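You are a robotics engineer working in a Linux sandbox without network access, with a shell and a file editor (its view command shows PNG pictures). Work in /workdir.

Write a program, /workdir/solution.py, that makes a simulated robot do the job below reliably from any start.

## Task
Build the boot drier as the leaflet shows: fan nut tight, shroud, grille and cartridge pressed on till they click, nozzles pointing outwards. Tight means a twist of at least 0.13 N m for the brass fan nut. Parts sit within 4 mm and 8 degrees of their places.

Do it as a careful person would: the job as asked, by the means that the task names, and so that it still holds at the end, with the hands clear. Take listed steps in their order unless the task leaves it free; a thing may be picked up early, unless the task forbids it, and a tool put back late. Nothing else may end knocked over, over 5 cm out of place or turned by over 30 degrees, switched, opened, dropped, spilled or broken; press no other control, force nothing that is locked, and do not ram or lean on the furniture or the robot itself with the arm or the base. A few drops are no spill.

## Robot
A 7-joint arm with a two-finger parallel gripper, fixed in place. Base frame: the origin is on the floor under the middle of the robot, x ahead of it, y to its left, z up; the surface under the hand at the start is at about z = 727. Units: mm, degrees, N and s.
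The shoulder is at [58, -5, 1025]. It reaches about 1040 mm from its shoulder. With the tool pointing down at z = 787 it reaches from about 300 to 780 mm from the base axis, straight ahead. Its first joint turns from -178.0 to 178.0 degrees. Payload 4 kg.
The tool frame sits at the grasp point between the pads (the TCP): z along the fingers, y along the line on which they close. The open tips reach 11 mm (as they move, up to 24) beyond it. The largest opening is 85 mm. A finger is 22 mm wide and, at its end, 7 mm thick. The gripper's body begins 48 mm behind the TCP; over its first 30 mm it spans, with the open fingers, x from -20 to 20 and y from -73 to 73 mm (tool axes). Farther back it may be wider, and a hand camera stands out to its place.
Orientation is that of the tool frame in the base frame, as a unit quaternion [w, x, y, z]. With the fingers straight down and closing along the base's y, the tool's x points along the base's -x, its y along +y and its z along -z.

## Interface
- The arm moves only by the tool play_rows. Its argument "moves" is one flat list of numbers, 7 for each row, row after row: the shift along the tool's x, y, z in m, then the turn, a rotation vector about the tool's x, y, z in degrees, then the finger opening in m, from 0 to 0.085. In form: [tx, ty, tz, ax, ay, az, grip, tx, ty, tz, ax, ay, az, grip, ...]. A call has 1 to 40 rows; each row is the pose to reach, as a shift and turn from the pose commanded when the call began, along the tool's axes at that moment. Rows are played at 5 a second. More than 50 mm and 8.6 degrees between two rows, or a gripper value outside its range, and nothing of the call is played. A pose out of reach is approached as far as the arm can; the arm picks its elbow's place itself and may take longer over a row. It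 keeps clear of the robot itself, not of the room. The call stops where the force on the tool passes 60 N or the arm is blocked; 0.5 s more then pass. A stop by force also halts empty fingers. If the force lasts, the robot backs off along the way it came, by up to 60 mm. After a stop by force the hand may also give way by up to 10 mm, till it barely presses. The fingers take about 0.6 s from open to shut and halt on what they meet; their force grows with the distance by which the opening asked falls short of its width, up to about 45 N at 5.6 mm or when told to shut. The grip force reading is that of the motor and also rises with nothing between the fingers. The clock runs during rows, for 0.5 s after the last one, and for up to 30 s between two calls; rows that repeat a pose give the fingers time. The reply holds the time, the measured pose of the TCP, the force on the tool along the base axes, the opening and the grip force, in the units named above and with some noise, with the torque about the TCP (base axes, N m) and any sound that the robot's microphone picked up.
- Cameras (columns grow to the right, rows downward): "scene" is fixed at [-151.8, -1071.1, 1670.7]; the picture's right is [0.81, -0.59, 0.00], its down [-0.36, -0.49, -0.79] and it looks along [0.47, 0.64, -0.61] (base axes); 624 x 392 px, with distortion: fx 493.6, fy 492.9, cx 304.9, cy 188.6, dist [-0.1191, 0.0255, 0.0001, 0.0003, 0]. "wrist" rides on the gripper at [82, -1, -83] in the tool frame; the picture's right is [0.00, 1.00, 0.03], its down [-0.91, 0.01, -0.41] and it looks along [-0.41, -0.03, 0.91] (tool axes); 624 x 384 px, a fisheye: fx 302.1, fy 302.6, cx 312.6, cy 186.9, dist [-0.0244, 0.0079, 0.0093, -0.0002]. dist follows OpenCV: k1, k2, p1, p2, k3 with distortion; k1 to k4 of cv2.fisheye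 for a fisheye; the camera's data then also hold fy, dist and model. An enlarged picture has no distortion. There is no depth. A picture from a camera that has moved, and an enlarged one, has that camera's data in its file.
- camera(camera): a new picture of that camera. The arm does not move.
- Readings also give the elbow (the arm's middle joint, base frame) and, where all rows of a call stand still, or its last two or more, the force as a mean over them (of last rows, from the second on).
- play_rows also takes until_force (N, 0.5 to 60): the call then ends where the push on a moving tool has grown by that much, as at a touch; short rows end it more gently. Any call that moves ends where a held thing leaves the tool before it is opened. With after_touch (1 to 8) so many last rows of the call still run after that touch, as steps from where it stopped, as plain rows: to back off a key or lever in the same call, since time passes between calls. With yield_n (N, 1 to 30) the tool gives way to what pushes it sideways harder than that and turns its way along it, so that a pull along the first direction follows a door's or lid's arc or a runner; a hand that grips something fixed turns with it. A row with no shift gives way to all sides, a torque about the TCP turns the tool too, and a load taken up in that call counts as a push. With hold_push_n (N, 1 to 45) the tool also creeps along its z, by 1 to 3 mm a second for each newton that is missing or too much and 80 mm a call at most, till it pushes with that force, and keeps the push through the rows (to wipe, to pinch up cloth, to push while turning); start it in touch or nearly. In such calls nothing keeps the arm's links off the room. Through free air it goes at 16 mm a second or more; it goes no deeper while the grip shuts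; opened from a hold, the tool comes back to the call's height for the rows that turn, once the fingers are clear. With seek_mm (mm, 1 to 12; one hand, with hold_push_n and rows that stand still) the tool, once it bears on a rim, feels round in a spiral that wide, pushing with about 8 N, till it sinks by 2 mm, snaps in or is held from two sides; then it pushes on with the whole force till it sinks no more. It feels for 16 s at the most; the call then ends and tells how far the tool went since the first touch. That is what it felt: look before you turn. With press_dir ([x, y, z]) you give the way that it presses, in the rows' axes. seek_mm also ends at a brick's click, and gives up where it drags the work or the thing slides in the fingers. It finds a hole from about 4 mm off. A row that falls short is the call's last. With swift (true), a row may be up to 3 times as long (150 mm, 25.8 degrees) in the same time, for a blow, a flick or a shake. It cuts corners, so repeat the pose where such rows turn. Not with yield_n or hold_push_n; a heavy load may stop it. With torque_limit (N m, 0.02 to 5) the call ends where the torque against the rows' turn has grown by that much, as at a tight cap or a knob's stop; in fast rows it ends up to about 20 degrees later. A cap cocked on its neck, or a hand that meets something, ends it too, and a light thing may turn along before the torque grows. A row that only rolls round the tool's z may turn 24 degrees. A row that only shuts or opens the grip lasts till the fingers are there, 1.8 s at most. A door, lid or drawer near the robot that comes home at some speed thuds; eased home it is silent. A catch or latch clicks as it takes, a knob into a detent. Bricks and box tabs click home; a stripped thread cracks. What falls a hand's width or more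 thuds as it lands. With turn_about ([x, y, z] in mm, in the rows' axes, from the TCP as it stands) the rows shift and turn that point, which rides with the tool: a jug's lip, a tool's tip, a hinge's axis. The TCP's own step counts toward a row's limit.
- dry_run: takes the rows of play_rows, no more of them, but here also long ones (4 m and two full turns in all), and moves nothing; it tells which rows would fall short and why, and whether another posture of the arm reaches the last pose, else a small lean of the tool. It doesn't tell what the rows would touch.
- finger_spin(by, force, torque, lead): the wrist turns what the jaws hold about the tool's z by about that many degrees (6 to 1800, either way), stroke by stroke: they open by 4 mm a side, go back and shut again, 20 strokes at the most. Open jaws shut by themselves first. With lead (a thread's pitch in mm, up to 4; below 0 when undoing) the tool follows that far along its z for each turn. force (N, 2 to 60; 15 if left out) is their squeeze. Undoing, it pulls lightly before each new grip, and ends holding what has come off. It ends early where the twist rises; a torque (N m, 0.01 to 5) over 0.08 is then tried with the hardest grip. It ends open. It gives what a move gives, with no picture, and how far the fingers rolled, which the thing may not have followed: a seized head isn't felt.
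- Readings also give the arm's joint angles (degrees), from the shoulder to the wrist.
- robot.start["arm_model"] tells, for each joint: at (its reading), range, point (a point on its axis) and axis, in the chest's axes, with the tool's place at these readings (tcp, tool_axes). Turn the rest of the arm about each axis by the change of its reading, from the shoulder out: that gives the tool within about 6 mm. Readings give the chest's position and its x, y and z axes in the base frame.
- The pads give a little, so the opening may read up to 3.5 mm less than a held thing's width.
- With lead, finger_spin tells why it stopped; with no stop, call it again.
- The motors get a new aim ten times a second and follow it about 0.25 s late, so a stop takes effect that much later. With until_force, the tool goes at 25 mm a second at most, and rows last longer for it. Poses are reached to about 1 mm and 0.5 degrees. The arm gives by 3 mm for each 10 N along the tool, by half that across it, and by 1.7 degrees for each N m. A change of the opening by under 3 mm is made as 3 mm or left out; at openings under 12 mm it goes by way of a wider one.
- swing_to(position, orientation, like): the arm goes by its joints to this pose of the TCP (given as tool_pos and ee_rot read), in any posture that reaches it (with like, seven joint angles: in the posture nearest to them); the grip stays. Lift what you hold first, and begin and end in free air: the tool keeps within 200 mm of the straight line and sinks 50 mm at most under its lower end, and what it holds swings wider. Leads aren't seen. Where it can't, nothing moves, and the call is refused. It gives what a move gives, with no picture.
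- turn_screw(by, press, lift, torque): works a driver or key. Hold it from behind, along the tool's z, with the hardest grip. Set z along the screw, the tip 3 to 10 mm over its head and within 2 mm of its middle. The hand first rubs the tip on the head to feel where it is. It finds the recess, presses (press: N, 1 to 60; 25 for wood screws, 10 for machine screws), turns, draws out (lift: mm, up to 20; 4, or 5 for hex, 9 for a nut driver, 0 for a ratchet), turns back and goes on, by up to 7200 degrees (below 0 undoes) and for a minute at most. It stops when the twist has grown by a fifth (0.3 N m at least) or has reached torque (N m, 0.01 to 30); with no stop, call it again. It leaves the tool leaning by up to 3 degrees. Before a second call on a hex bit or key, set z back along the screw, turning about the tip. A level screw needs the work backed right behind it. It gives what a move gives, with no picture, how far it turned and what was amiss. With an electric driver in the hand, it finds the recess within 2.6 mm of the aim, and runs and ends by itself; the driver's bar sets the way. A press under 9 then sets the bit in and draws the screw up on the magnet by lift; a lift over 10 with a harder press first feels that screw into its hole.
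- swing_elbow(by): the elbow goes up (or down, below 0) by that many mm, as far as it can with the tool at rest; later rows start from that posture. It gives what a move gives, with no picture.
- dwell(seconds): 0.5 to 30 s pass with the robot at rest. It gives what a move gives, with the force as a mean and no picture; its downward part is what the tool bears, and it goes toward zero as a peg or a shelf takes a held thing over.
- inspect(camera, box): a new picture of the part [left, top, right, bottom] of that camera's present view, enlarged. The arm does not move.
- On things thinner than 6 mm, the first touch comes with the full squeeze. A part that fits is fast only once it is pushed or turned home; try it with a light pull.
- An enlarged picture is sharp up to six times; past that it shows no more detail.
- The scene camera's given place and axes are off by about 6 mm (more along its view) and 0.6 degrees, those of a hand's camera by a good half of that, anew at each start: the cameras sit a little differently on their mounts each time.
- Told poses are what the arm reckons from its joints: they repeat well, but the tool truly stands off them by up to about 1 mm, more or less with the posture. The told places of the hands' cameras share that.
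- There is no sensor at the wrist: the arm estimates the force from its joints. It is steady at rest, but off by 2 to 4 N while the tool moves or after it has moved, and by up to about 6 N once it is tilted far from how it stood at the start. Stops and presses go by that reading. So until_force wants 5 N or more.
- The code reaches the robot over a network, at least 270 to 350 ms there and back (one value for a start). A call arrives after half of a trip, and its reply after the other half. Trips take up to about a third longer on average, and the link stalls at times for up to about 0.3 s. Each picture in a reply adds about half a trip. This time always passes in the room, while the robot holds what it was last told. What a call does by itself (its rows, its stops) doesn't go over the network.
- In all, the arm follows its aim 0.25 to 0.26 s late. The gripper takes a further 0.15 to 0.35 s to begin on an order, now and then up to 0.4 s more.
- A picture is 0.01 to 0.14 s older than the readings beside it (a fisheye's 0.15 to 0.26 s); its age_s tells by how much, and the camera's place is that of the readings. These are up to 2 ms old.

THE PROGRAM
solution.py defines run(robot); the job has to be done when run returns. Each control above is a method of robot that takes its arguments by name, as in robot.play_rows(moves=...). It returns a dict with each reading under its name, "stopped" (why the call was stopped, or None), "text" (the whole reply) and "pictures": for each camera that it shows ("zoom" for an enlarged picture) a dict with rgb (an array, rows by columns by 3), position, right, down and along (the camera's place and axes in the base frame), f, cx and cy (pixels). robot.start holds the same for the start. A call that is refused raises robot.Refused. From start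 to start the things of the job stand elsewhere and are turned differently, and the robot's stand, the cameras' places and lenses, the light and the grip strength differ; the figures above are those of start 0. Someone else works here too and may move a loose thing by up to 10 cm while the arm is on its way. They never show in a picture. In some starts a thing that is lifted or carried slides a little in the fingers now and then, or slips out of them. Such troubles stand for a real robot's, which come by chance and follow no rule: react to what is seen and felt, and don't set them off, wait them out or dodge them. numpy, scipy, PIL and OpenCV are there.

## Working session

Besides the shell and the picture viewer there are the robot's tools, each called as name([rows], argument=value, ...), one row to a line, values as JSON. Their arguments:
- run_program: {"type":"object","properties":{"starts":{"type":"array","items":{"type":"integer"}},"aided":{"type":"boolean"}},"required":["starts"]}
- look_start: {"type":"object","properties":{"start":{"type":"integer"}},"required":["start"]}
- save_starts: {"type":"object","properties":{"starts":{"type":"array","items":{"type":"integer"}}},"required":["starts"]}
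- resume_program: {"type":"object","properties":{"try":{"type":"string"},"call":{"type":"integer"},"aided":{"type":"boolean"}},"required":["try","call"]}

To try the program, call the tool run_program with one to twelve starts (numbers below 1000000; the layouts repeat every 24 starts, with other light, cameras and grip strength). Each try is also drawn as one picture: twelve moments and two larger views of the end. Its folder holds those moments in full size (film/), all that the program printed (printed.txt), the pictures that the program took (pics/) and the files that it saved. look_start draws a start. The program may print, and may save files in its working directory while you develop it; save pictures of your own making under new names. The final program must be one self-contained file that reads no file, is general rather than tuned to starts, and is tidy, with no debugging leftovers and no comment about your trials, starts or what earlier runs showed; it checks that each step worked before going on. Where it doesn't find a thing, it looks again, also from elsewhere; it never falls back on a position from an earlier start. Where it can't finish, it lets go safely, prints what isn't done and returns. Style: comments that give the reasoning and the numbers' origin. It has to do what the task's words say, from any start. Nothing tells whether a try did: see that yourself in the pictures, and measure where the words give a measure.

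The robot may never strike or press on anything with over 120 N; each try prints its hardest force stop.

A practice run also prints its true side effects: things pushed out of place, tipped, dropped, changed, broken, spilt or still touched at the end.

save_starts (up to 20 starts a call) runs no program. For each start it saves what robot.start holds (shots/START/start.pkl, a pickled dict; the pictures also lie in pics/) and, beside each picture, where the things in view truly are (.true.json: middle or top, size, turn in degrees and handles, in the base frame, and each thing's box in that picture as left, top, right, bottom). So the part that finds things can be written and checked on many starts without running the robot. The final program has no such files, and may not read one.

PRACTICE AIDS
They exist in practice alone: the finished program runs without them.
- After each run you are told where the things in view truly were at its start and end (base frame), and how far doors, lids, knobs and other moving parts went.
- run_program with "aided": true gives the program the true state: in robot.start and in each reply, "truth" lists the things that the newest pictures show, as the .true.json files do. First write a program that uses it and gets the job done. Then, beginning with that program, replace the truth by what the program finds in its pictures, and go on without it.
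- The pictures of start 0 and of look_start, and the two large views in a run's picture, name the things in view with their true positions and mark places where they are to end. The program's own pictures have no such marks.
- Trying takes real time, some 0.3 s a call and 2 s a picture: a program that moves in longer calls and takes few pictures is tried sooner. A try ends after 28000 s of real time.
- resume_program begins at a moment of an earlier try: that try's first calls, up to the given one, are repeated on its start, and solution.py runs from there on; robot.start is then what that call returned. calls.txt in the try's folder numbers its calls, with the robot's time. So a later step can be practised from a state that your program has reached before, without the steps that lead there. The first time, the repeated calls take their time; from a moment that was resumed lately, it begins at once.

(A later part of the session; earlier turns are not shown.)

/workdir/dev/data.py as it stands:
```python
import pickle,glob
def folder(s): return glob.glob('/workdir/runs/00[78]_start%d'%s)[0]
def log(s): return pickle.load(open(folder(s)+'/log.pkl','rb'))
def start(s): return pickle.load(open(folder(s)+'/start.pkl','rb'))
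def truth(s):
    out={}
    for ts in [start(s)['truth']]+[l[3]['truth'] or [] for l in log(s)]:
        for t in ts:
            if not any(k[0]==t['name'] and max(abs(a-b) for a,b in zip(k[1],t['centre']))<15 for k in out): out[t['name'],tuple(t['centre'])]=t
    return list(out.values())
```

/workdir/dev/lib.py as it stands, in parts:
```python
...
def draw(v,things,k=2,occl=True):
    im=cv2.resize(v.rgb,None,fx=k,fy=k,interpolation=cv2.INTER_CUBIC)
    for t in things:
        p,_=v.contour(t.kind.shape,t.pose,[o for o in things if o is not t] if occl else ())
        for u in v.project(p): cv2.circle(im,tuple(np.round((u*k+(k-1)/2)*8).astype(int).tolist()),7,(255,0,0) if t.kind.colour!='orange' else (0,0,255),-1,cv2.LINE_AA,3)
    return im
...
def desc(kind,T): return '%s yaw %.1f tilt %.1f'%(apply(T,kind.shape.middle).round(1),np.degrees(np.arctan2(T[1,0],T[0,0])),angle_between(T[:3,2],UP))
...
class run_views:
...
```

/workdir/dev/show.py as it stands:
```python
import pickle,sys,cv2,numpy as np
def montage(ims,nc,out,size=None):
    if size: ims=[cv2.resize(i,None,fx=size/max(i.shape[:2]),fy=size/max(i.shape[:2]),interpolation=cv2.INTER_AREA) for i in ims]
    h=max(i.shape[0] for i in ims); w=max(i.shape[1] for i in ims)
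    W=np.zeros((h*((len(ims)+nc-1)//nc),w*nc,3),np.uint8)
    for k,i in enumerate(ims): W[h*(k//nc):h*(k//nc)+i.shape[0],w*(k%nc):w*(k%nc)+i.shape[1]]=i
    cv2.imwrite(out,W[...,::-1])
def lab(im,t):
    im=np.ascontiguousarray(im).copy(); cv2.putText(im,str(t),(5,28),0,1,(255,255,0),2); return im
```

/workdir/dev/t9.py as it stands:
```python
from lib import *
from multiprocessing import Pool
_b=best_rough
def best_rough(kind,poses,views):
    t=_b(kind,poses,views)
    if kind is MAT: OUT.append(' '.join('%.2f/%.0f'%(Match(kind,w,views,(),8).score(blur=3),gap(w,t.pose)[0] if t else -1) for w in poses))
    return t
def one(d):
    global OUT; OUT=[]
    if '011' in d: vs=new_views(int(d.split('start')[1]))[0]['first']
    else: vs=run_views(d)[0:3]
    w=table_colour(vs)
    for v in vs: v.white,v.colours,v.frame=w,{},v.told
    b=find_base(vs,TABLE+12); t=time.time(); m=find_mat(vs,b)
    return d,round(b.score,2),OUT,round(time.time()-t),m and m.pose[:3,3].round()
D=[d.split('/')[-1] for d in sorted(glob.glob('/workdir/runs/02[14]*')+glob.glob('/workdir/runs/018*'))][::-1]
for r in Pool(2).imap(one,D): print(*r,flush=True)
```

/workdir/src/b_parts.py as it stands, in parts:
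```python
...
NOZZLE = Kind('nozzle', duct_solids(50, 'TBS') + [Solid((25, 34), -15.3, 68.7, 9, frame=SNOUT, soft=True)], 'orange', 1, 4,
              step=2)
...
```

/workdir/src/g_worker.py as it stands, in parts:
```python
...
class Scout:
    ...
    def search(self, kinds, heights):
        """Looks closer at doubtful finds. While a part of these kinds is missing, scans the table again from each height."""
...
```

```bash
cd /workdir/dev; sed -i 's/^def one(d):/import lib; lib.best_rough=best_rough\ndef one(d):/; s/^for r in Pool/D=[d for d in D if "105" not in d]\nfor r in Pool/' t9.py; OMP_NUM_THREADS=1 python t9.py 2>&1 | cut -c10-100
```

```text
119 0.81 ['0.66/0 0.66/0 0.66/0 0.66/0'] 6 [ 546. -101.  754.]
117 0.82 ['0.73/0 0.72/0 0.72/0 0.72/0'] 6 [549.   3. 752.]
116 0.78 ['0.71/0 0.71/0 0.71/0 0.71/0'] 6 [ 562. -109.  750.]
115 0.82 ['0.50/0 0.30/183 0.34/92 0.50/0'] 6 [579.  27. 743.]
114 0.82 ['0.65/0 0.65/0 0.65/0 0.65/0'] 7 [ 555. -102.  753.]
113 0.79 ['0.74/0 0.74/0 0.74/0 0.74/0'] 7 [631. -53. 747.]
112 0.84 ['0.74/0 0.74/0 0.74/0 0.74/0'] 7 [ 607. -150.  746.]
111 0.8 ['0.73/0 0.73/0 0.73/0 0.73/0'] 7 [603. -72. 736.]
110 0.75 ['0.67/0 0.67/0 0.67/0 0.67/0'] 6 [ 584. -196.  746.]
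108 0.8 ['0.66/0 0.66/0 0.66/0 0.66/0'] 7 [543. -76. 748.]
98 0.82 ['0.74/0 0.74/0 0.74/0 0.74/0'] 7 [ 576. -155.  730.]
97 0.75 ['0.67/0 0.67/0 0.67/0 0.67/0'] 7 [585. -38. 748.]
107 0.78 ['0.70/0 0.70/0 0.70/0 0.70/0'] 7 [553. -41. 744.]
106 0.78 ['0.68/0 0.68/0 0.68/0 0.68/0'] 7 [567.  -4. 753.]
104 0.73 ['0.64/0 0.64/0 0.64/0 0.64/0'] 7 [561. -31. 749.]
103 0.76 ['0.67/0 0.67/0 0.67/0 0.67/0'] 7 [601. -40. 734.]
102 0.75 ['0.58/0 0.58/0 0.58/0 0.58/0'] 7 [ 515. -160.  743.]
101 0.79 ['0.71/0 0.71/0 0.71/0 0.71/0'] 7 [623. -48. 746.]
100 0.78 ['0.61/0 0.61/0 0.61/0 0.61/0'] 7 [602. -90. 743.]
94 0.8 ['0.72/0 0.72/0 0.72/0 0.72/0'] 7 [592.  50. 741.]
85 0.73 ['0.66/0 0.66/0 0.66/0 0.66/0'] 7 [ 609. -138.  751.]
77 0.73 ['0.64/0 0.64/0 0.64/0 0.64/0'] 7 [621. -43. 740.]
75 0.74 ['0.73/0 0.73/0 0.73/0 0.73/0'] 6 [661.  -4. 731.]
73 0.81 ['0.67/0 0.67/0 0.67/0 0.67/0'] 7 [594. -42. 740.]
72 0.73 ['0.68/0 0.68/0 0.68/0 0.68/0'] 6 [ 529. -199.  736.]
```

```bash
cd /workdir/runs/024_start114; awk '/plan nozzle/{f=1} f' out.txt | grep -v '_seat\|_done\| off ' | cut -c1-230 | head -70
```

```text
#577 1235s/1628 plan nozzle 3.84 25 15.29 14.95 47 47 mat
#582 1250s/1636 048_pick v88 0.78 [-0.21  0.04  0.01] 0.33
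#591 1273s/1655 held 0.79 0.79 [-0.54  0.61  0.35] [-0.51 -0.3   0.13]
#595 1279s/1660 held 0.82 0.82 [ 0.18 -0.42 -0.12] [-0.3  -0.12 -0.03]
#613 1317s/1686 update 3 base 0.80 mat 0.74 noz 0.63 noz 0.60 MISSING []
#613 1317s/1686 plan long duct 1.6 32 0.06 0.09 54 54 base
#618 1328s/1692 050_pick v95 0.72 [ 0.24  0.13 -0.01] 0.61
#626 1345s/1706 held 0.67 0.67 [0.71 0.03 1.95] [-0.02  0.66  0.03]
#630 1350s/1711 held 0.73 0.73 [-0.54 -0.12  2.95] [-0.04 -0.58 -0.08]
#637 1361s/1724 plan long duct 1.57 32 0.08 0.09 54 54 base
#641 1368s/1728 054_pick v99 0.72 [-0.05  0.1  -0.01] 0.38
#649 1383s/1742 held 0.75 0.75 [ 0.45  0.34 -0.  ] [-0.46  0.66  0.02]
#653 1389s/1748 held 0.76 0.76 [-0.38 -0.01  0.87] [ 0.1  -0.25  0.13]
#660 1400s/1761 plan long duct 1.56 32 0.08 0.09 54 54 base
#664 1408s/1765 058_pick v103 0.75 [-0.2  -0.14 -0.  ] 0.49
#672 1426s/1782 held 0.74 0.74 [ 0.24 -0.6   0.09] [ 0.14  0.37 -0.09]
#676 1431s/1787 held 0.75 0.75 [0.23 0.3  0.32] [-0.02 -0.21  0.01]
#683 1443s/1798 plan long duct 1.59 32 7.49 7.48 54 54 base
#688 1452s/1803 062_pick v107 0.69 [-0.2   0.08 -0.01] 0.11
#695 1468s/1815 held 0.7 0.7 [ 1.81 -0.11  2.54] [-0.06  1.56  0.01]
#699 1473s/1819 held 0.73 0.73 [ 0.16 -0.03  0.48] [-0.04  0.04  0.07]
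#706 1485s/1832 plan short duct 1.58 32 7.14 7.18 54 54 long duct
#712 1501s/1841 066_pick v111 0.61 [-0.22  0.07 -0.  ] 0.91
#720 1518s/1856 held 0.33 0.33 [0.38 0.08 0.73] [-0.03  0.25 -0.03]
#724 1524s/1864 held 0.43 0.43 [ 1.29 -0.17  0.64] [-0.11  1.99 -0.04]
#731 1537s/1880 plan short duct 1.6 32 0.21 0.25 54 54 long duct
#736 1545s/1884 070_pick v115 0.57 [-0.05  0.26 -0.01] 0.13
Trouble: the short duct has slipped out of the fingers
#752 1576s/1906 base 0.64 [ 0.07 -0.31  0.23] [-0.03  0.03  0.04]
#752 1576s/1906 built drip dish 0.62 [ 0.01  0.09 -0.01] 0.16
#752 1576s/1906 built drip dish 0.68 [0.   0.11 0.05] 0.02
#752 1576s/1906 built drip dish 0.73 [-0.2  -0.13 -0.01] 0.07
#752 1576s/1906 built drip dish 0.69 [ 0.1  -0.14  0.03] 0.0
#752 1576s/1906 built long duct 0.65 [-0.25  0.28  0.04] 0.99
#752 1576s/1906 built long duct 0.79 [-0.   -0.25  0.  ] 0.58
#752 1576s/1906 built long duct 0.71 [-0.3  -0.59 -0.02] 0.33
#752 1576s/1907 built long duct 0.77 [ 0.01 -0.04  0.02] 0.51
#752 1576s/1907 built short duct 0.54 [-0.54 -0.06  0.02] 0.96
#763 1599s/1921 update 3 base 0.80 mat 0.74 noz 0.63 noz 0.60 MISSING []
#763 1599s/1922 plan short duct 7.03 32 2.44 15.06 54 54 mat
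#769 1614s/1929 071_pick v122 0.77 [-0.28  0.17 -0.07] 0.26
#779 1644s/1958 held 0.75 0.75 [-0.03 -0.31  1.23] [-0.07 -0.33 -0.01]
#783 1650s/1963 held 0.75 0.75 [ 0.17  0.05 -0.45] [ 0.01 -0.04  0.02]
#803 1690s/1987 update 3 base 0.80 mat 0.74 noz 0.63 noz 0.60 MISSING []
#803 1690s/1988 plan short duct 3.63 32 15.22 75.17 54 54 long duct
#809 1700s/1993 073_pick v129 0.68 [0.07 0.12 0.09] 0.3
#818 1723s/2016 held 0.66 0.66 [-0.81 -0.76  0.29] [ 0.23 -0.21  0.29]
#822 1728s/2020 held 0.65 0.65 [-0.33  0.09  0.31] [ 0.03 -0.01 -0.01]
#829 1739s/2038 plan nozzle 6.47 32 29.88 60.06 54 54 mat
#835 1756s/2045 077_pick v133 0.46 [ 0.12 -0.38  0.05] 0.22
#849 1789s/2075 held 0.63 0.63 [-0.08 -0.11  0.07] [-0.08 -0.15  0.05]
#853 1796s/2083 held 0.57 0.57 [-0.2 -0.3 -0. ] [-0.04 -0.08 -0.13]
#874 1840s/2117 update 3 base 0.80 mat 0.74 noz 0.60 MISSING []
#874 1840s/2117 plan nozzle 2.19 34 17.59 22.69 56 56 short duct
#880 1855s/2125 081_pick v140 0.74 [-0.16 -0.23  0.  ] 0.11
REFUSED swing_to it found no way there; nothing moved [-11.  50.   0.  29.  23. 100.  96.] [-2.7 46.3  0.1 42.   2.4 89.9  0. ]
REFUSED swing_to it found no way there; nothing moved [-11.  50.   0.  29.  23. 100.  96.] [-11.   48.    0.3  33.    2.   96.8   8.6]
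REFUSED swing_to it found no way there; nothing moved [-11.  50.   0.  29.  23. 100.  96.] [-19.2  52.1   0.5  19.    1.6 106.5  17.1]
REFUSED swing_to it found no way there; nothing moved [ -8.  53.  16.  17.  10. 107. 102.] [-19.2  52.1   0.5  19.    1.6 106.5  17.1]
Trouble: there is no clear way for the arm
#892 1885s/2159 held 0.63 0.63 [-0.02  0.26  0.74] [-0.3   0.41  0.22]
#896 1892s/2167 held 0.64 0.64 [-0.16  0.06  0.23] [-0.17 -0.6  -0.07]
#915 1932s/2201 update 3 base 0.80 mat 0.74 noz 0.45 noz 0.60 MISSING ['nozzle']
#915 1932s/2207 plan nozzle 7.55 32 29.94 60.06 54 54 mat
#921 1957s/2218 085_pick v147 0.78 [-0.06 -0.2   0.09] 0.28
#931 1982s/2238 held 0.13 0.59 [-6.72 -0.31 -0.85] [-0.02 -8.58 -0.14]
#934 1989s/2246 held 0.72 0.72 [0.06 0.19 0.11] [-0.01  0.02  0.03]
#938 1994s/2253 held 0.56 0.56 [ 0.26 -0.14  0.02] [-0.01 -0.   -0.03]
#960 2039s/2289 update 3 base 0.80 mat 0.74 noz 0.45 noz 0.60 MISSING ['nozzle']
#960 2039s/2290 plan nozzle 3.19 34 25.02 30.19 56 56 short duct
```

```bash
cd /workdir; sed -n 1,150p src/e_arm.py
```

```text
# ---------------------------------------------------------------------------
# The arm and its camera.
# ---------------------------------------------------------------------------

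# From the arm's model: shoulder, link lengths and joint ranges. Its small sideways offsets are left out.
SHOULDER = np.array([60.0, 0.0, 1024.8])
UPPER_ARM, FOREARM, HAND_LENGTH = 420.8, 314.4, 309.5
JOINT_LOW = np.array([-175, -126, -175, 2, -175, -117, -175])
JOINT_HIGH = np.array([175, 126, 175, 145, 175, 117, 175])
SWIVELS = np.arange(-60, 61, 15)
BENT = 15  # with a straighter wrist the fifth and seventh joints line up, and the robot can't steer them apart


def bends(about_z, about_y):
    """Rotation matrices for turns about z and then about the new y."""
    a, b = np.broadcast_arrays(np.radians(about_z), np.radians(about_y))
    ca, sa, cb, sb = np.cos(a), np.sin(a), np.cos(b), np.sin(b)
    return np.stack([ca * cb, -sa, ca * sb, sa * cb, ca, sa * sb, -sb, 0 * a, cb], -1).reshape(*a.shape, 3, 3)


def forward(joints):
    """The tool's pose and the elbow's place at these joint angles."""
    upper, lower, wrist, roll = bends([joints[0], -joints[2], -joints[4], 180 - joints[6]], [*joints[1::2], 0])
    elbow, axes = SHOULDER + UPPER_ARM * upper[:, 2], upper @ lower @ wrist @ roll
    return pose(axes, elbow + FOREARM * upper @ lower[:, 2] + HAND_LENGTH * axes[:, 2]), elbow


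def postures(tool, margin=10):
    """Rows of joint angles that reach a pose with the elbow up, each joint that far inside its range."""
    wrist = tool[:3, 3] - HAND_LENGTH * tool[:3, 2] - SHOULDER
    span = np.linalg.norm(wrist)
    if not 240 < span < UPPER_ARM + FOREARM - 1:
        return np.zeros((0, 7))
    along = (span ** 2 + UPPER_ARM ** 2 - FOREARM ** 2) / (2 * span)
    side, swivel = unit(np.cross(UP, wrist)), np.radians(SWIVELS)[:, None]
    elbow = unit(wrist) * along + np.sqrt(UPPER_ARM ** 2 - along ** 2) * (
        np.cos(swivel) * np.cross(unit(wrist), side) + np.sin(swivel) * side)
    ahead = np.where(elbow[:, :2] @ wrist[:2] < 0, -1, 1)
    q1, q2 = np.degrees([np.arctan2(ahead * elbow[:, 1], ahead * elbow[:, 0]), ahead * np.arccos(elbow[:, 2] / UPPER_ARM)])
    upper = bends(q1, q2)
    lower = np.einsum('nij,ni->nj', upper, unit(wrist - elbow))
    q3, q4 = np.degrees([-np.arctan2(lower[:, 1], lower[:, 0]), np.arccos(lower[:, 2])])
    m = (upper @ bends(-q3, q4)).transpose(0, 2, 1) @ tool[:3, :3] * (-1, -1, 1)
    rows = np.vstack([np.c_[q1, q2, q3, q4, np.degrees(np.c_[-np.arctan2(s * m[:, 1, 2], s * m[:, 0, 2]),
                                                             s * np.arccos(np.clip(m[:, 2, 2], -1, 1)),
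                                                             -np.arctan2(s * m[:, 2, 1], -s * m[:, 2, 0])])]
                      for s in (1, -1)])
    return rows[np.all((rows > JOINT_LOW + margin) & (rows < JOINT_HIGH - margin), 1) & (np.abs(rows[:, 5]) > BENT)]


def awkwardness(joints):
    """A cost for an elbow turned aside or back towards the mast, joints near their ends and a wrist bent backwards."""
    room = np.minimum(joints - JOINT_LOW, JOINT_HIGH - joints)
    return (np.abs(joints[..., 2]) / 60 + 2 * ramp(joints[..., 1], 0, -15) + np.sum(ramp(room, 35, 5) ** 2, -1)
            + 0.7 * ramp(joints[..., 5], 2 * BENT, BENT))


def nearest_posture(tool, joints, margin=10):
    rows = postures(tool, margin)
    return rows[np.argmin(np.linalg.norm(rows - joints, axis=1))] if len(rows) else None


def joint_path(start, end, step):
    """Postures on the way from one to another, a step apart at most; the last joint may go twice as far.

    Where the wrist passes through straight, all other joints stand still.
    """
    corners, path = [start, end], []
    if start[5] * end[5] < 0:
        straight = start + (end - start) * start[5] / (start[5] - end[5])
        corners[1:1] = [straight + BENT * np.sign(corner[5]) * np.eye(7)[5] for corner in corners]
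    for a, b in itertools.pairwise(corners):
        path.extend(np.linspace(a, b, 2 + int(np.max(np.abs(b - a) / (1, 1, 1, 1, 1, 1, 2)) / step))[1:])
    return path


class Arm:
    def __init__(self, robot):
        self.robot, self.asked_opening, self.sounds = robot, 85.0, []
        self.read(robot.start)
        self.aim = self.pose
        self.lens = lens = robot.start['pictures']['wrist']
        self.mount = inverse(self.pose) @ pose(np.c_[lens['right'], lens['down'], lens['along']], lens['position'])
        self.mount_error, self.white = np.eye(4), np.ones(3)

    def read(self, reply):
        w, *xyz = reply['ee_rot']
        self.pose = pose(Rotation.from_quat([*xyz, w]).as_matrix(), reply['tool_pos'])
        self.joints, self.opening = np.array(reply['joint angles'], float), reply['opening']
        self.torque, self.at_rest = np.array(reply['ft_torque'], float), False
        if reply.get('heard'):
            self.sounds.append(str(reply['heard']))
        return reply

    def heard_click(self):
        return any('snap' in sound or 'click' in sound for sound in self.sounds)

    def rest(self, seconds=0.5):
        """Lets the arm settle: a picture is up to 0.26 s older than the pose that comes with it."""
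        if not self.at_rest:
            self.read(self.robot.dwell(seconds=seconds))
            self.at_rest = True

    def play(self, poses, **options):
        """Plays poses as rows, which count from the pose that was last commanded: the aim."""
        steps = [inverse(self.aim) @ T for T in poses]
        rows = [[*step[:3, 3] / 1000, *rotation_vector(step), self.asked_opening / 1000] for step in steps]
        reply = self.read(self.robot.play_rows(moves=np.round(rows, 6).ravel().tolist(), **options))
        if reply['stopped']:
            # The aim is left on the rows' line, as far along as the tool got.
            way = poses[-1][:3, 3] - self.aim[:3, 3]
            self.aim = blend(self.aim, poses[-1], np.clip((self.pose - self.aim)[:3, 3] @ way / (way @ way + 1e-9), 0, 1))
        else:
            self.aim = poses[-1]
        return reply

    def line(self, goal, speed=100, **options):
        """Goes straight to a pose at so many mm a second (five rows)."""
        distance, angle = gap(self.aim, goal)
        count = int(np.clip(np.ceil(max(5 * distance / speed, angle / 6)), 1, 40))
        reply = self.play([blend(self.aim, goal, (i + 1) / count) for i in range(count)], **options)
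        # In free air the tool is within about 1 mm of the aim. If not, the robot has shifted the aim by itself.
        if (reply['stopped'] or not options) and np.any(np.greater(gap(self.aim, self.pose), (1.8, 1))):
            self.aim = self.pose
        return reply

    def press(self, way, force, seconds=3, wriggle=0, about=UP, **options):
        """Pushes along a direction with a force, and then eases off, which also brings the aim back to the tool.

        Meanwhile it can turn to and fro by `wriggle` degrees about a point, which frees a part that jams.
        """
        own_way, angles = (way @ self.aim[:3, :3]).round(4).tolist(), wriggle * np.sin(np.linspace(0, 2 * np.pi, 5 * seconds))
        self.play([turn_about(about, angle * way) @ self.aim for angle in angles], hold_push_n=min(force, 45), press_dir=own_way, **options)
        if force > 45 and not self.heard_click():  # more than the robot holds by itself; the arm gives 0.7 mm for each N
            self.line(shift(*way * 0.7 * (force - 45)) @ self.aim, 5, until_force=force - 45)
        self.play([self.aim] * 12, hold_push_n=3, press_dir=own_way)  # less would be lost in the reading's error
        self.aim = self.pose

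    def relax(self):
        """Brings the aim back to where the tool has been held up, so that it doesn't spring on when it lets go."""
        if gap(self.aim, self.pose)[0] > 1.2:
            self.play([self.pose])

    def jaws(self, opening):
        self.asked_opening = float(np.clip(opening, 0, 85))
        return self.play([self.aim])

    def swing(self, goal, joints):
```

```bash
cd /workdir; grep -h REFUSED runs/0[12]*/out.txt | sed 's/REFUSED swing_to //; s/; nothing moved//' | cut -c1-150 | tail -40; cd runs/024_start114;  awk '/^#960/{f=1} f' out.txt | grep -v '_seat\|_done\| off \|built\|REFUSED' | cut -c1-150 | head -30
```

```text
it found no way there [ 12.  23.  14.  86.  48.  33. -10.] [ 21.8  20.4  28.   89.1  96.1  -4.8 -19.3]
it found no way there [ 12.  22.  14.  82.  48.  39. -10.] [ 21.8  20.4  28.   89.1  96.1  -4.8 -19.3]
it found no way there [ 12.  18.  14.  88.  48.  37. -10.] [ 21.8  20.4  28.   89.1  96.1  -4.8 -19.3]
it found no way there [ 12.  25.  14.  89.  48.  29. -10.] [ 21.8  20.4  28.   89.1  96.1  -4.8 -19.3]
it found no way there [ 12.  23.  14.  86.  48.  33. -10.] [ 21.8  20.4  28.   89.1  96.1  -4.8 -19.3]
it found no way there [ 12.  22.  14.  82.  48.  39. -10.] [ 21.8  20.4  28.   89.1  96.1  -4.8 -19.3]
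it found no way there [ 12.  18.  14.  88.  48.  37. -10.] [ 21.8  20.4  28.   89.1  96.1  -4.8 -19.3]
it found no way there [ 12.  25.  14.  89.  48.  29. -10.] [ 21.8  20.4  28.   89.1  96.1  -4.8 -19.3]
it found no way there [ 12.  23.  14.  86.  48.  33. -10.] [ 21.8  20.4  28.   89.1  96.1  -4.8 -19.3]
it found no way there [ 12.  22.  14.  82.  48.  39. -10.] [ 21.8  20.4  28.   89.1  96.1  -4.8 -19.3]
it found no way there [ 12.  18.  14.  88.  48.  37. -10.] [ 21.8  20.4  28.   89.1  96.1  -4.8 -19.3]
it found no way there [  7.  39.  -0.  67. -16.  72. -96.] [ 32.3  56.   -2.9  43.6  10.2  67.1 147.4]
it found no way there [  7.  39.  -0.  67. -16.  72. -96.] [ 32.4  55.1  -3.5  34.6  10.2  77.  148.7]
it found no way there [  7.  38.  -0.  59. -15.  81. -98.] [ 32.4  55.1  -3.5  34.6  10.2  77.  148.7]
it found no way there [  7.  39.  -0.  67. -16.  72. -96.] [ 32.8  57.5  -3.5  18.6  10.1  90.5 150.8]
it found no way there [-11.  28. -25.  63. -68.  -4.  37.] [-12.9  26.9 -12.9  65.8 -27.8  39.3  71.9]
it found no way there [ -4.  24. -12.  60. -74.  -0.  44.] [ -9.5   9.4  -1.1  78.8 -37.3  46.9  77.1]
it found no way there [ -3.  23. -16.  53. -92. -18.  27.] [ -7.1   9.   -6.1  68.1 -65.5  21.1  51.5]
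it found no way there [  1.  25. -10.  43. -81. -12.  13.] [ -1.6  11.7   1.3  53.4 -48.3  28.6  30.5]
it found no way there [  1.  25. -10.  44. -81. -12.  13.] [ -1.6  11.7   1.3  53.4 -48.3  28.6  30.5]
it found no way there [ -4.  18. -15.  54. -82. -10.  10.] [ -1.6  11.7   1.3  53.4 -48.3  28.6  30.5]
it found no way there [  1.  17.  -8.  45. -77.  -5.   6.] [ -2.4  -0.3   4.3  54.4 -41.8  38.9  20.7]
it found no way there [ -2.  23. -12.  28. -70.   3.  -3.] [ -7.    8.3  -0.4  29.6 -32.2  51.7   6.8]
it found no way there [  6.  27.   4. 102.  63.  39. -93.] [  5.1  23.1   5.1 111.4 102.9  13.3 -65.4]
it found no way there [  4.  34.   3.  88.  63.  45. -89.] [  5.1  23.1   5.1 111.4 102.9  13.3 -65.4]
it found no way there [  5.  29.   3.  93.  62.  46. -89.] [  5.1  23.1   5.1 111.4 102.9  13.3 -65.4]
it found no way there [  4.  33.   3.  85.  62.  50. -87.] [  5.1  23.1   5.1 111.4 102.9  13.3 -65.4]
it found no way there [  4.  34.   3.  88.  63.  46. -89.] [  5.1  23.1   5.1 111.4 102.9  13.3 -65.4]
it found no way there [  5.  29.   3.  93.  62.  47. -89.] [  5.1  23.1   5.1 111.4 102.9  13.3 -65.4]
it found no way there [  4.  33.   3.  85.  62.  50. -87.] [  5.1  23.1   5.1 111.4 102.9  13.3 -65.4]
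it found no way there [  5.  27.   3. 102.  63.  40. -93.] [  5.1  23.1   5.1 111.4 102.9  13.3 -65.4]
it found no way there [-11.  50.   0.  29.  23. 100.  96.] [-2.7 46.3  0.1 42.   2.4 89.9  0. ]
it found no way there [-11.  50.   0.  29.  23. 100.  96.] [-11.   48.    0.3  33.    2.   96.8   8.6]
it found no way there [-11.  50.   0.  29.  23. 100.  96.] [-19.2  52.1   0.5  19.    1.6 106.5  17.1]
it found no way there [ -8.  53.  16.  17.  10. 107. 102.] [-19.2  52.1   0.5  19.    1.6 106.5  17.1]
it found no way there [-10.  50.  -0.  29.  31.  99.  96.] [ 3.6 48.9 -0.8 49.4  1.9 77.8 -0.4]
it found no way there [-10.  50.  -0.  29.  31.  99.  96.] [ 3.7 48.3 -0.8 45.1  1.8 82.7 -0.2]
it found no way there [-10.  50.  -0.  29.  31.  99.  96.] [-4.5 49.4 -0.9 37.4  1.3 89.3  8.1]
it found no way there [-10.  50.  -0.  29.  31.  99.  96.] [-12.4  51.9  -0.9  26.9   0.8  97.1  16.1]
it found no way there [ -22.   55.   -0.   23.   -7.   82. -162.] [-28.7  52.9   0.7  43.3   1.3  81.7 -64.3]
#960 2039s/2289 update 3 base 0.80 mat 0.74 noz 0.45 noz 0.60 MISSING ['nozzle']
#960 2039s/2290 plan nozzle 3.19 34 25.02 30.19 56 56 short duct
#965 2058s/2298 090_pick v155 0.74 [-0.16 -0.21  0.01] 0.12
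Trouble: there is no clear way for the arm
#977 2091s/2333 held 0.24 0.24 [0.35 0.15 0.16] [-0.23  0.45  0.21]
Trouble: the nozzle is not in the fingers as it should be
#980 2096s/2350 held 0.57 0.57 [ 0.38 -0.   -0.1 ] [-0.11  0.61  0.23]
Trouble: stopped in row 4: the force on the tool changed by as much as was asked; the commanded pose now lies on the row's line, as far along as the t
#989 2119s/2389 held 0.49 0.69 [ 4.65  0.08 -8.68] [-0.11  8.07 -0.53]
#993 2128s/2413 held 0.61 0.61 [-0.15 -0.29 -0.52] [ 0.15 -0.58  0.2 ]
Trouble: stopped in row 3: the force on the tool changed by as much as was asked; the commanded pose now lies on the row's line, as far along as the t
#1013 2175s/2467 update 3 base 0.80 mat 0.74 noz 0.60 noz 0.62 MISSING []
#1025 2202s/2487 update 3 base 0.80 mat 0.74 noz 0.62 noz 0.60 noz 0.48 MISSING []
#1039 2234s/2510 update 3 base 0.80 mat 0.74 noz 0.62 noz 0.60 noz 0.55 MISSING []
#1039 2234s/2511 plan nozzle 3.87 34 18.91 22.69 56 56 short duct
#1046 2260s/2524 094_pick v169 0.61 [-0.28  0.02 -0.01] 0.25
#1054 2277s/2542 held 0.68 0.68 [-0.06 -0.1   0.08] [ 0.02 -0.06 -0.02]
#1058 2282s/2549 held 0.53 0.53 [-0.12  0.1  -0.05] [-0.01 -0.1   0.01]
#1065 2296s/2568 plan nozzle 4.22 34 20.46 37.44 56 56 long duct
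#1071 2311s/2576 096_pick v173 0.83 [ 0.18 -0.14 -0.03] 0.33
#1083 2342s/2607 held 0.29 0.68 [ 5.59 -0.32  2.6 ] [ 0.03  7.62 -0.17]
#1086 2347s/2612 held 0.76 0.76 [ 0.11 -0.23 -0.16] [0.15 0.06 0.07]
#1090 2352s/2618 held 0.65 0.65 [-0.2   0.38  0.02] [-0.03 -0.08 -0.02]
#1097 2366s/2635 plan nozzle 6.78 32 14.89 75.06 54 54 mat
#1102 2380s/2643 101_pick v178 0.68 [ 0.21  0.01 -0.05] 0.43
#1115 2425s/2700 held 0.55 0.55 [ 0.08 -0.48 -0.08] [ 0.09 -0.06  0.12]
#1119 2432s/2708 held 0.52 0.52 [ 0.08  0.05 -0.25] [-0.01 -0.14  0.02]
#1141 2481s/2739 update 3 base 0.80 mat 0.74 noz 0.63 noz 0.60 MISSING []
#1141 2481s/2740 plan nozzle 1.63 34 4.02 7.9 56 56 short duct
#1147 2493s/2746 105_pick v185 0.5 [-0.1  -0.18  0.01] 0.13
```

```bash
cd /workdir/runs/024_start114; awk '$1>=883 && $1<=890 || $1>=968 && $1<=995 || $1>=1049 && $1<=1054' moves.txt | sed "s/ T \[[^]]*\]//; s/play_rows //" | grep -v dwell | cut -c1-220; grep -n -i -m3 'refus' calls.txt | cut -c1-400; sed -n '150,180p' /workdir/src/e_arm.py
```

```text
883 1861.4 {} 1 [0. 0. 0. 0. 0. 0. 0.] -> [631.5, 282.2, 813.7] F [-0.5, -0.4, -1.6] 34.0 q [  19.   52.    1.   71.  -22.   52. -100.] {}
884 1864.4 {'until_force': 30} 11 [-16.53   0.09 -52.2    0.     0.     0.     0.  ] -> [630.8, 282.3, 868.2] F [0.1, -1.6, 0.4] 34.0 q [  19.   48.    2.   68.  -21.   58. -102.] {}
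885 1867.0 swing_to   -> [657.0, 151.0, 998.7] F [0.2, 0.7, 0.5] 34.0 q [  6.  42.   1.  56. -19.  80. -96.] {}
886 1872.9 swing_to   -> [686.6, -42.9, 1016.0] F [-1.1, 1.5, -1.1] 34.0 q [-3. 46.  0. 42.  2. 90.  0.] {}
887 1875.0 swing_to   -> [680.7, -132.9, 1046.2] F [0.4, 1.4, -0.6] 34.0 q [-11.  48.   0.  33.   2.  97.   9.] {}
888 1877.0 swing_to   -> [663.3, -220.9, 1075.8] F [2.2, 1.0, -1.2] 34.0 q [-19.  52.   0.  19.   2. 106.  17.] {}
889 1881.9 swing_to   -> [433.3, -339.1, 997.3] F [0.8, -0.4, -0.9] 34.0 q [-35.  44.   1.  55.  11. 101.  32.] {}
890 1883.9 swing_to   -> [433.6, -339.1, 866.6] F [-0.9, -1.8, 0.2] 34.0 q [-35.  50.   2.  67.  10.  82.  29.] {}
968 2065.3 {} 1 [0. 0. 0. 0. 0. 0. 0.] -> [633.0, 307.6, 828.7] F [-0.7, -0.8, 1.5] 34.0 q [ 17.  52.  -0.  72. -31.  50. -92.] {}
969 2068.3 {'until_force': 30} 11 [-23.07   0.07 -49.31   0.     0.     0.     0.  ] -> [632.3, 307.8, 883.1] F [-1.4, -0.6, -4.0] 34.0 q [ 18.  48.   1.  70. -29.  56. -96.] {}
970 2074.7 swing_to   -> [708.0, 39.5, 947.1] F [-0.7, 1.3, -2.9] 34.0 q [ 4. 49. -1. 49.  2. 78. -0.] {}
971 2076.4 swing_to   -> [707.9, 39.4, 977.3] F [0.8, 1.1, -3.3] 34.0 q [ 4. 48. -1. 45.  2. 83. -0.] {}
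972 2078.3 swing_to   -> [712.7, -50.6, 1007.1] F [0.4, 0.7, -2.1] 34.0 q [-4. 49. -1. 37.  1. 89.  8.] {}
973 2081.1 swing_to   -> [706.4, -139.5, 1037.1] F [0.2, 0.6, -1.2] 34.0 q [-12.  52.  -1.  27.   1.  97.  16.] {}
974 2087.2 swing_to   -> [310.9, -255.6, 1084.0] F [-0.7, -0.8, -2.0] 34.0 q [-32.  24.   2.  76.  14. 106.  31.] {}
975 2089.4 swing_to   -> [417.6, -339.1, 893.9] F [2.9, 1.1, 17.2] 34.0 q [-35.  50.   0.  64.  14.  90.  28.] {}
978 2094.8 swing_to   -> [418.5, -339.6, 893.3] F [3.5, 0.5, 16.0] 34.0 q [-35.  50.   0.  64.  14.  90.  28.] {}
981 2099.4 {} 1 [ 0.63 -0.12  2.74  0.14 -0.61 -0.18  0.  ] -> [419.0, -339.9, 893.0] F [5.6, -0.5, 18.4] 34.0 q [-35.  51.   1.  63.  14.  91.  28.] {}
982 2101.0 {'until_force': 10} 9 [11.59 -1.43 39.72  0.26 -2.56 -0.28  0.  ] -> [419.6, -340.5, 889.7] F [-2.0, -0.3, -0.8] 34.0 q [-35.  51.   1.  63.  14.  90.  28.] {'stopped': 'stopped in row 4: FORCE'}
983 2102.1 {} 1 [ 1.25  0.66 -0.35 -0.15  0.53 -0.07  0.  ] -> [420.1, -340.9, 890.1] F [-2.7, -0.3, -0.5] 34.0 q [-35.  50.   1.  64.  14.  90.  28.] {}
984 2103.1 {'until_force': 30} 1 [0. 0. 0. 0. 0. 0. 0.] -> [420.2, -341.4, 890.6] F [-2.4, -0.1, -0.9] 34.0 q [-35.  50.   1.  64.  14.  90.  28.] {}
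985 2110.4 swing_to   -> [427.3, -319.6, 974.1] F [-0.6, -0.9, -1.0] 34.0 q [-44.  30.   3.  81.  -9.  73. -42.] {}
986 2115.1 swing_to   -> [423.7, -316.1, 1084.1] F [-1.0, 0.7, -1.8] 34.0 q [ -53.    9.    3.   98.  -29.   57. -115.] {}
987 2117.8 swing_to   -> [459.9, -341.8, 894.9] F [5.7, 0.9, 16.5] 34.0 q [-52.  28.   2. 110. -52.  31. -86.] {}
990 2124.3 swing_to   -> [452.9, -340.9, 1013.3] F [2.1, -0.9, 0.3] 34.0 q [-57.  17.   2. 107. -49.  43. -92.] {}
991 2127.1 swing_to   -> [459.0, -342.5, 895.1] F [7.2, -2.2, 21.9] 34.0 q [-58.  29.   1. 116. -76.  32. -60.] {}
994 2132.0 {} 1 [ 1.24 -0.02  3.61  0.01  0.58 -0.03  0.  ] -> [460.1, -342.2, 894.6] F [7.3, -1.1, 25.5] 34.0 q [-57.  29.   1. 116. -75.  32. -61.] {}
995 2133.5 {'until_force': 10} 9 [32.35  0.8  30.57 -0.22  0.76  0.38  0.  ] -> [463.2, -342.2, 894.2] F [1.9, -0.5, 3.2] 34.0 q [-57.  30.   1. 116. -76.  32. -59.] {'stopped': 'stopped in row 3: FORCE'}
1049 2266.7 {} 1 [0. 0. 0. 0. 0. 0. 0.] -> [430.2, -339.5, 813.0] F [0.9, 0.2, -1.2] 34.0 q [ -35.   51.    4.   74.    7.   71. -150.] {}
1050 2269.7 {'until_force': 30} 11 [ 17.83   0.43 -51.95   0.     0.     0.     0.  ] -> [429.9, -339.8, 867.9] F [-0.1, 1.2, -1.1] 34.0 q [ -35.   47.    4.   71.    7.   78. -149.] {}
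1051 2271.5 swing_to   -> [429.7, -339.7, 938.3] F [-0.9, 0.2, -0.9] 34.0 q [ -35.   43.    3.   66.    8.   88. -148.] {}
1052 2275.8 swing_to   -> [663.1, -235.1, 1069.5] F [0.5, 0.2, -0.6] 34.0 q [-11.  50.  -1.  29.  24.  99. -84.] {}
    def swing(self, goal, joints):
        """Goes by the joints. A long swing is cut into pieces, so that the robot can't choose a way of its own."""
        path = [self.joints, *joint_path(self.joints, joints, 50)]
        for before, after in itertools.pairwise(path):
            like = joints if after is path[-1] else self.joints + after - before
            stop = goal if after is path[-1] else forward(like)[0]
            x, y, z, w = Rotation.from_matrix(stop[:3, :3]).as_quat().tolist()
            reply = self.read(self.robot.swing_to(position=stop[:3, 3].tolist(), orientation=[w, x, y, z], like=like.tolist()))
            self.aim = self.pose if reply['stopped'] else stop
            if reply['stopped']:
                break
        return reply

    def picture(self, point, radius):
        """A view of a ball round a point. The fisheye is near enough equiangular for choosing the box."""
        self.rest()
        p = apply(inverse(self.pose @ self.mount @ self.mount_error), point)
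        middle = unit(p[:2]) * np.radians(angle_between(p, UP)) * self.lens['f'] + (self.lens['cx'], self.lens['cy'])
        size = np.array(np.shape(self.lens['rgb'])[1::-1])
        half = np.clip(self.lens['f'] * np.arctan(radius / np.linalg.norm(p)), 40, size[1] / 2)
        middle = np.clip(middle, half, size - half)
        reply = self.robot.inspect(camera='wrist', box=np.r_[middle - half, middle + half].round().astype(int).tolist())
        return View(reply['pictures']['zoom'], self.mount_error, self.white, Thing(hand(round(self.opening)), self.pose))

    def looking(self, eye, point, heading):
        """The tool's pose that puts the camera at `eye` with the point 12 degrees over its axis, clear of the fingers."""
        along = unit(np.subtract(point, eye))
        right = unit(np.cross(along, turn(z=heading)[:3, 0]))
        return pose(np.c_[right, np.cross(along, right), along], eye) @ turn(x=-12) @ inverse(self.mount)
```

```bash
cd /workdir/dev; cat > t9.py <<'E'
from lib import *
import re
H=np.zeros((25,37),int)
for f in glob.glob('/workdir/runs/0[12]*/moves.txt'):
    prev=None
    for l in open(f):
        m=re.search(r' q \[(.*?)\]',l)
        if not m: continue
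        q=np.array(m[1].split(),float)
        if 'swing_to' in l and prev is not None:
            for c in {(int(round(p[5]/10))+12,int(round(p[6]/10))+18) for p in np.linspace(prev,q,30)}: H[c]+=1
        prev=q
print('    ',' '.join('%3d'%(k-18) for k in range(37)))
for i in range(18,25): print('%4d'%((i-12)*10),' '.join('%3d'%min(x,999) for x in H[i]))
V=run_views('024_start114'); 
idx=[i for i in range(len(V)) if 897<V.Z[i]['call']<=915]; print(idx)
T=V[idx[-1]].things; T2=V[idx[-1]+1].things
for TT in (T,T2): print([(desc(t.kind,t.pose),round(t.score,2)) for t in TT if t.kind is NOZZLE])
ims=[cv2.resize(draw(V[i],[t for t in T if t.kind is NOZZLE],1),(450,450),interpolation=cv2.INTER_AREA) for i in idx]
cv2.imwrite('/workdir/m.png',np.hstack(ims)[...,::-1])
E
OMP_NUM_THREADS=1 python t9.py
```

```text
     -18 -17 -16 -15 -14 -13 -12 -11 -10  -9  -8  -7  -6  -5  -4  -3  -2  -1   0   1   2   3   4   5   6   7   8   9  10  11  12  13  14  15  16  17  18
  60   0   0   4  18  39  55  58  73  97  94 124 153 209 315 410 494 517 539 659 478 485 444 388 253 209 180 150 120 122 145 121  81  52  23   7   0   0
  70   0   0   3  14  40  55  75 110 114 127 196 252 326 412 583 583 622 630 999 627 519 538 504 416 338 260 215 142 111 107 102  87  54  29  13   0   0
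  80   0   0   6  17  63  98 130 145 158 162 175 185 180 223 335 355 423 622 999 479 357 356 320 231 211 193 186 148 147 121 133 125  62  23  11   0   0
  90   0   0   2  11  16  39  48  53  52  63  86  94  91  90 199 274 242 521 789 359 289 292 118  85  83  84  94  84  82  71  63  46  31  10   2   0   0
 100   0   0   0   2   4  16  19  19  21  18  26  20  22  26  56  61  54 128 128  71  51  85  20  12  14  13  16  14  23  25  26  26   4   2   0   0   0
 110   0   0   0   0   2   1   2   0   1   0   0   2   1   1   2   0   0   0   2   5   7   5   0   2   0   0   0   0   0   1   3   1   0   0   0   0   0
 120   0   0   0   0   0   0   0   0   0   0   0   0   0   0   0   0   0   0   0   0   0   0   0   0   0   0   0   0   0   0   0   0   0   0   0   0   0
[143, 144, 145, 146]
[('[ 407.8 -337.1  796.3] yaw 176.1 tilt 2.8', np.float64(0.69)), ('[ 503.4 -421.   765.4] yaw 59.3 tilt 90.2', np.float64(0.7)), ('[481.1 206.8 765.5] yaw -3.9 tilt 89.9', np.float64(0.75)), ('[ 673.5 -495.1  765.7] yaw 6.1 tilt 89.9', np.float64(0.6))]
[('[ 503.2 -421.1  765.7] yaw 59.2 tilt 89.9', np.float64(0.45)), ('[481.1 206.8 765.5] yaw -3.9 tilt 89.9', np.float64(0.75)), ('[ 673.5 -495.1  765.7] yaw 6.1 tilt 89.9', np.float64(0.6))]
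```

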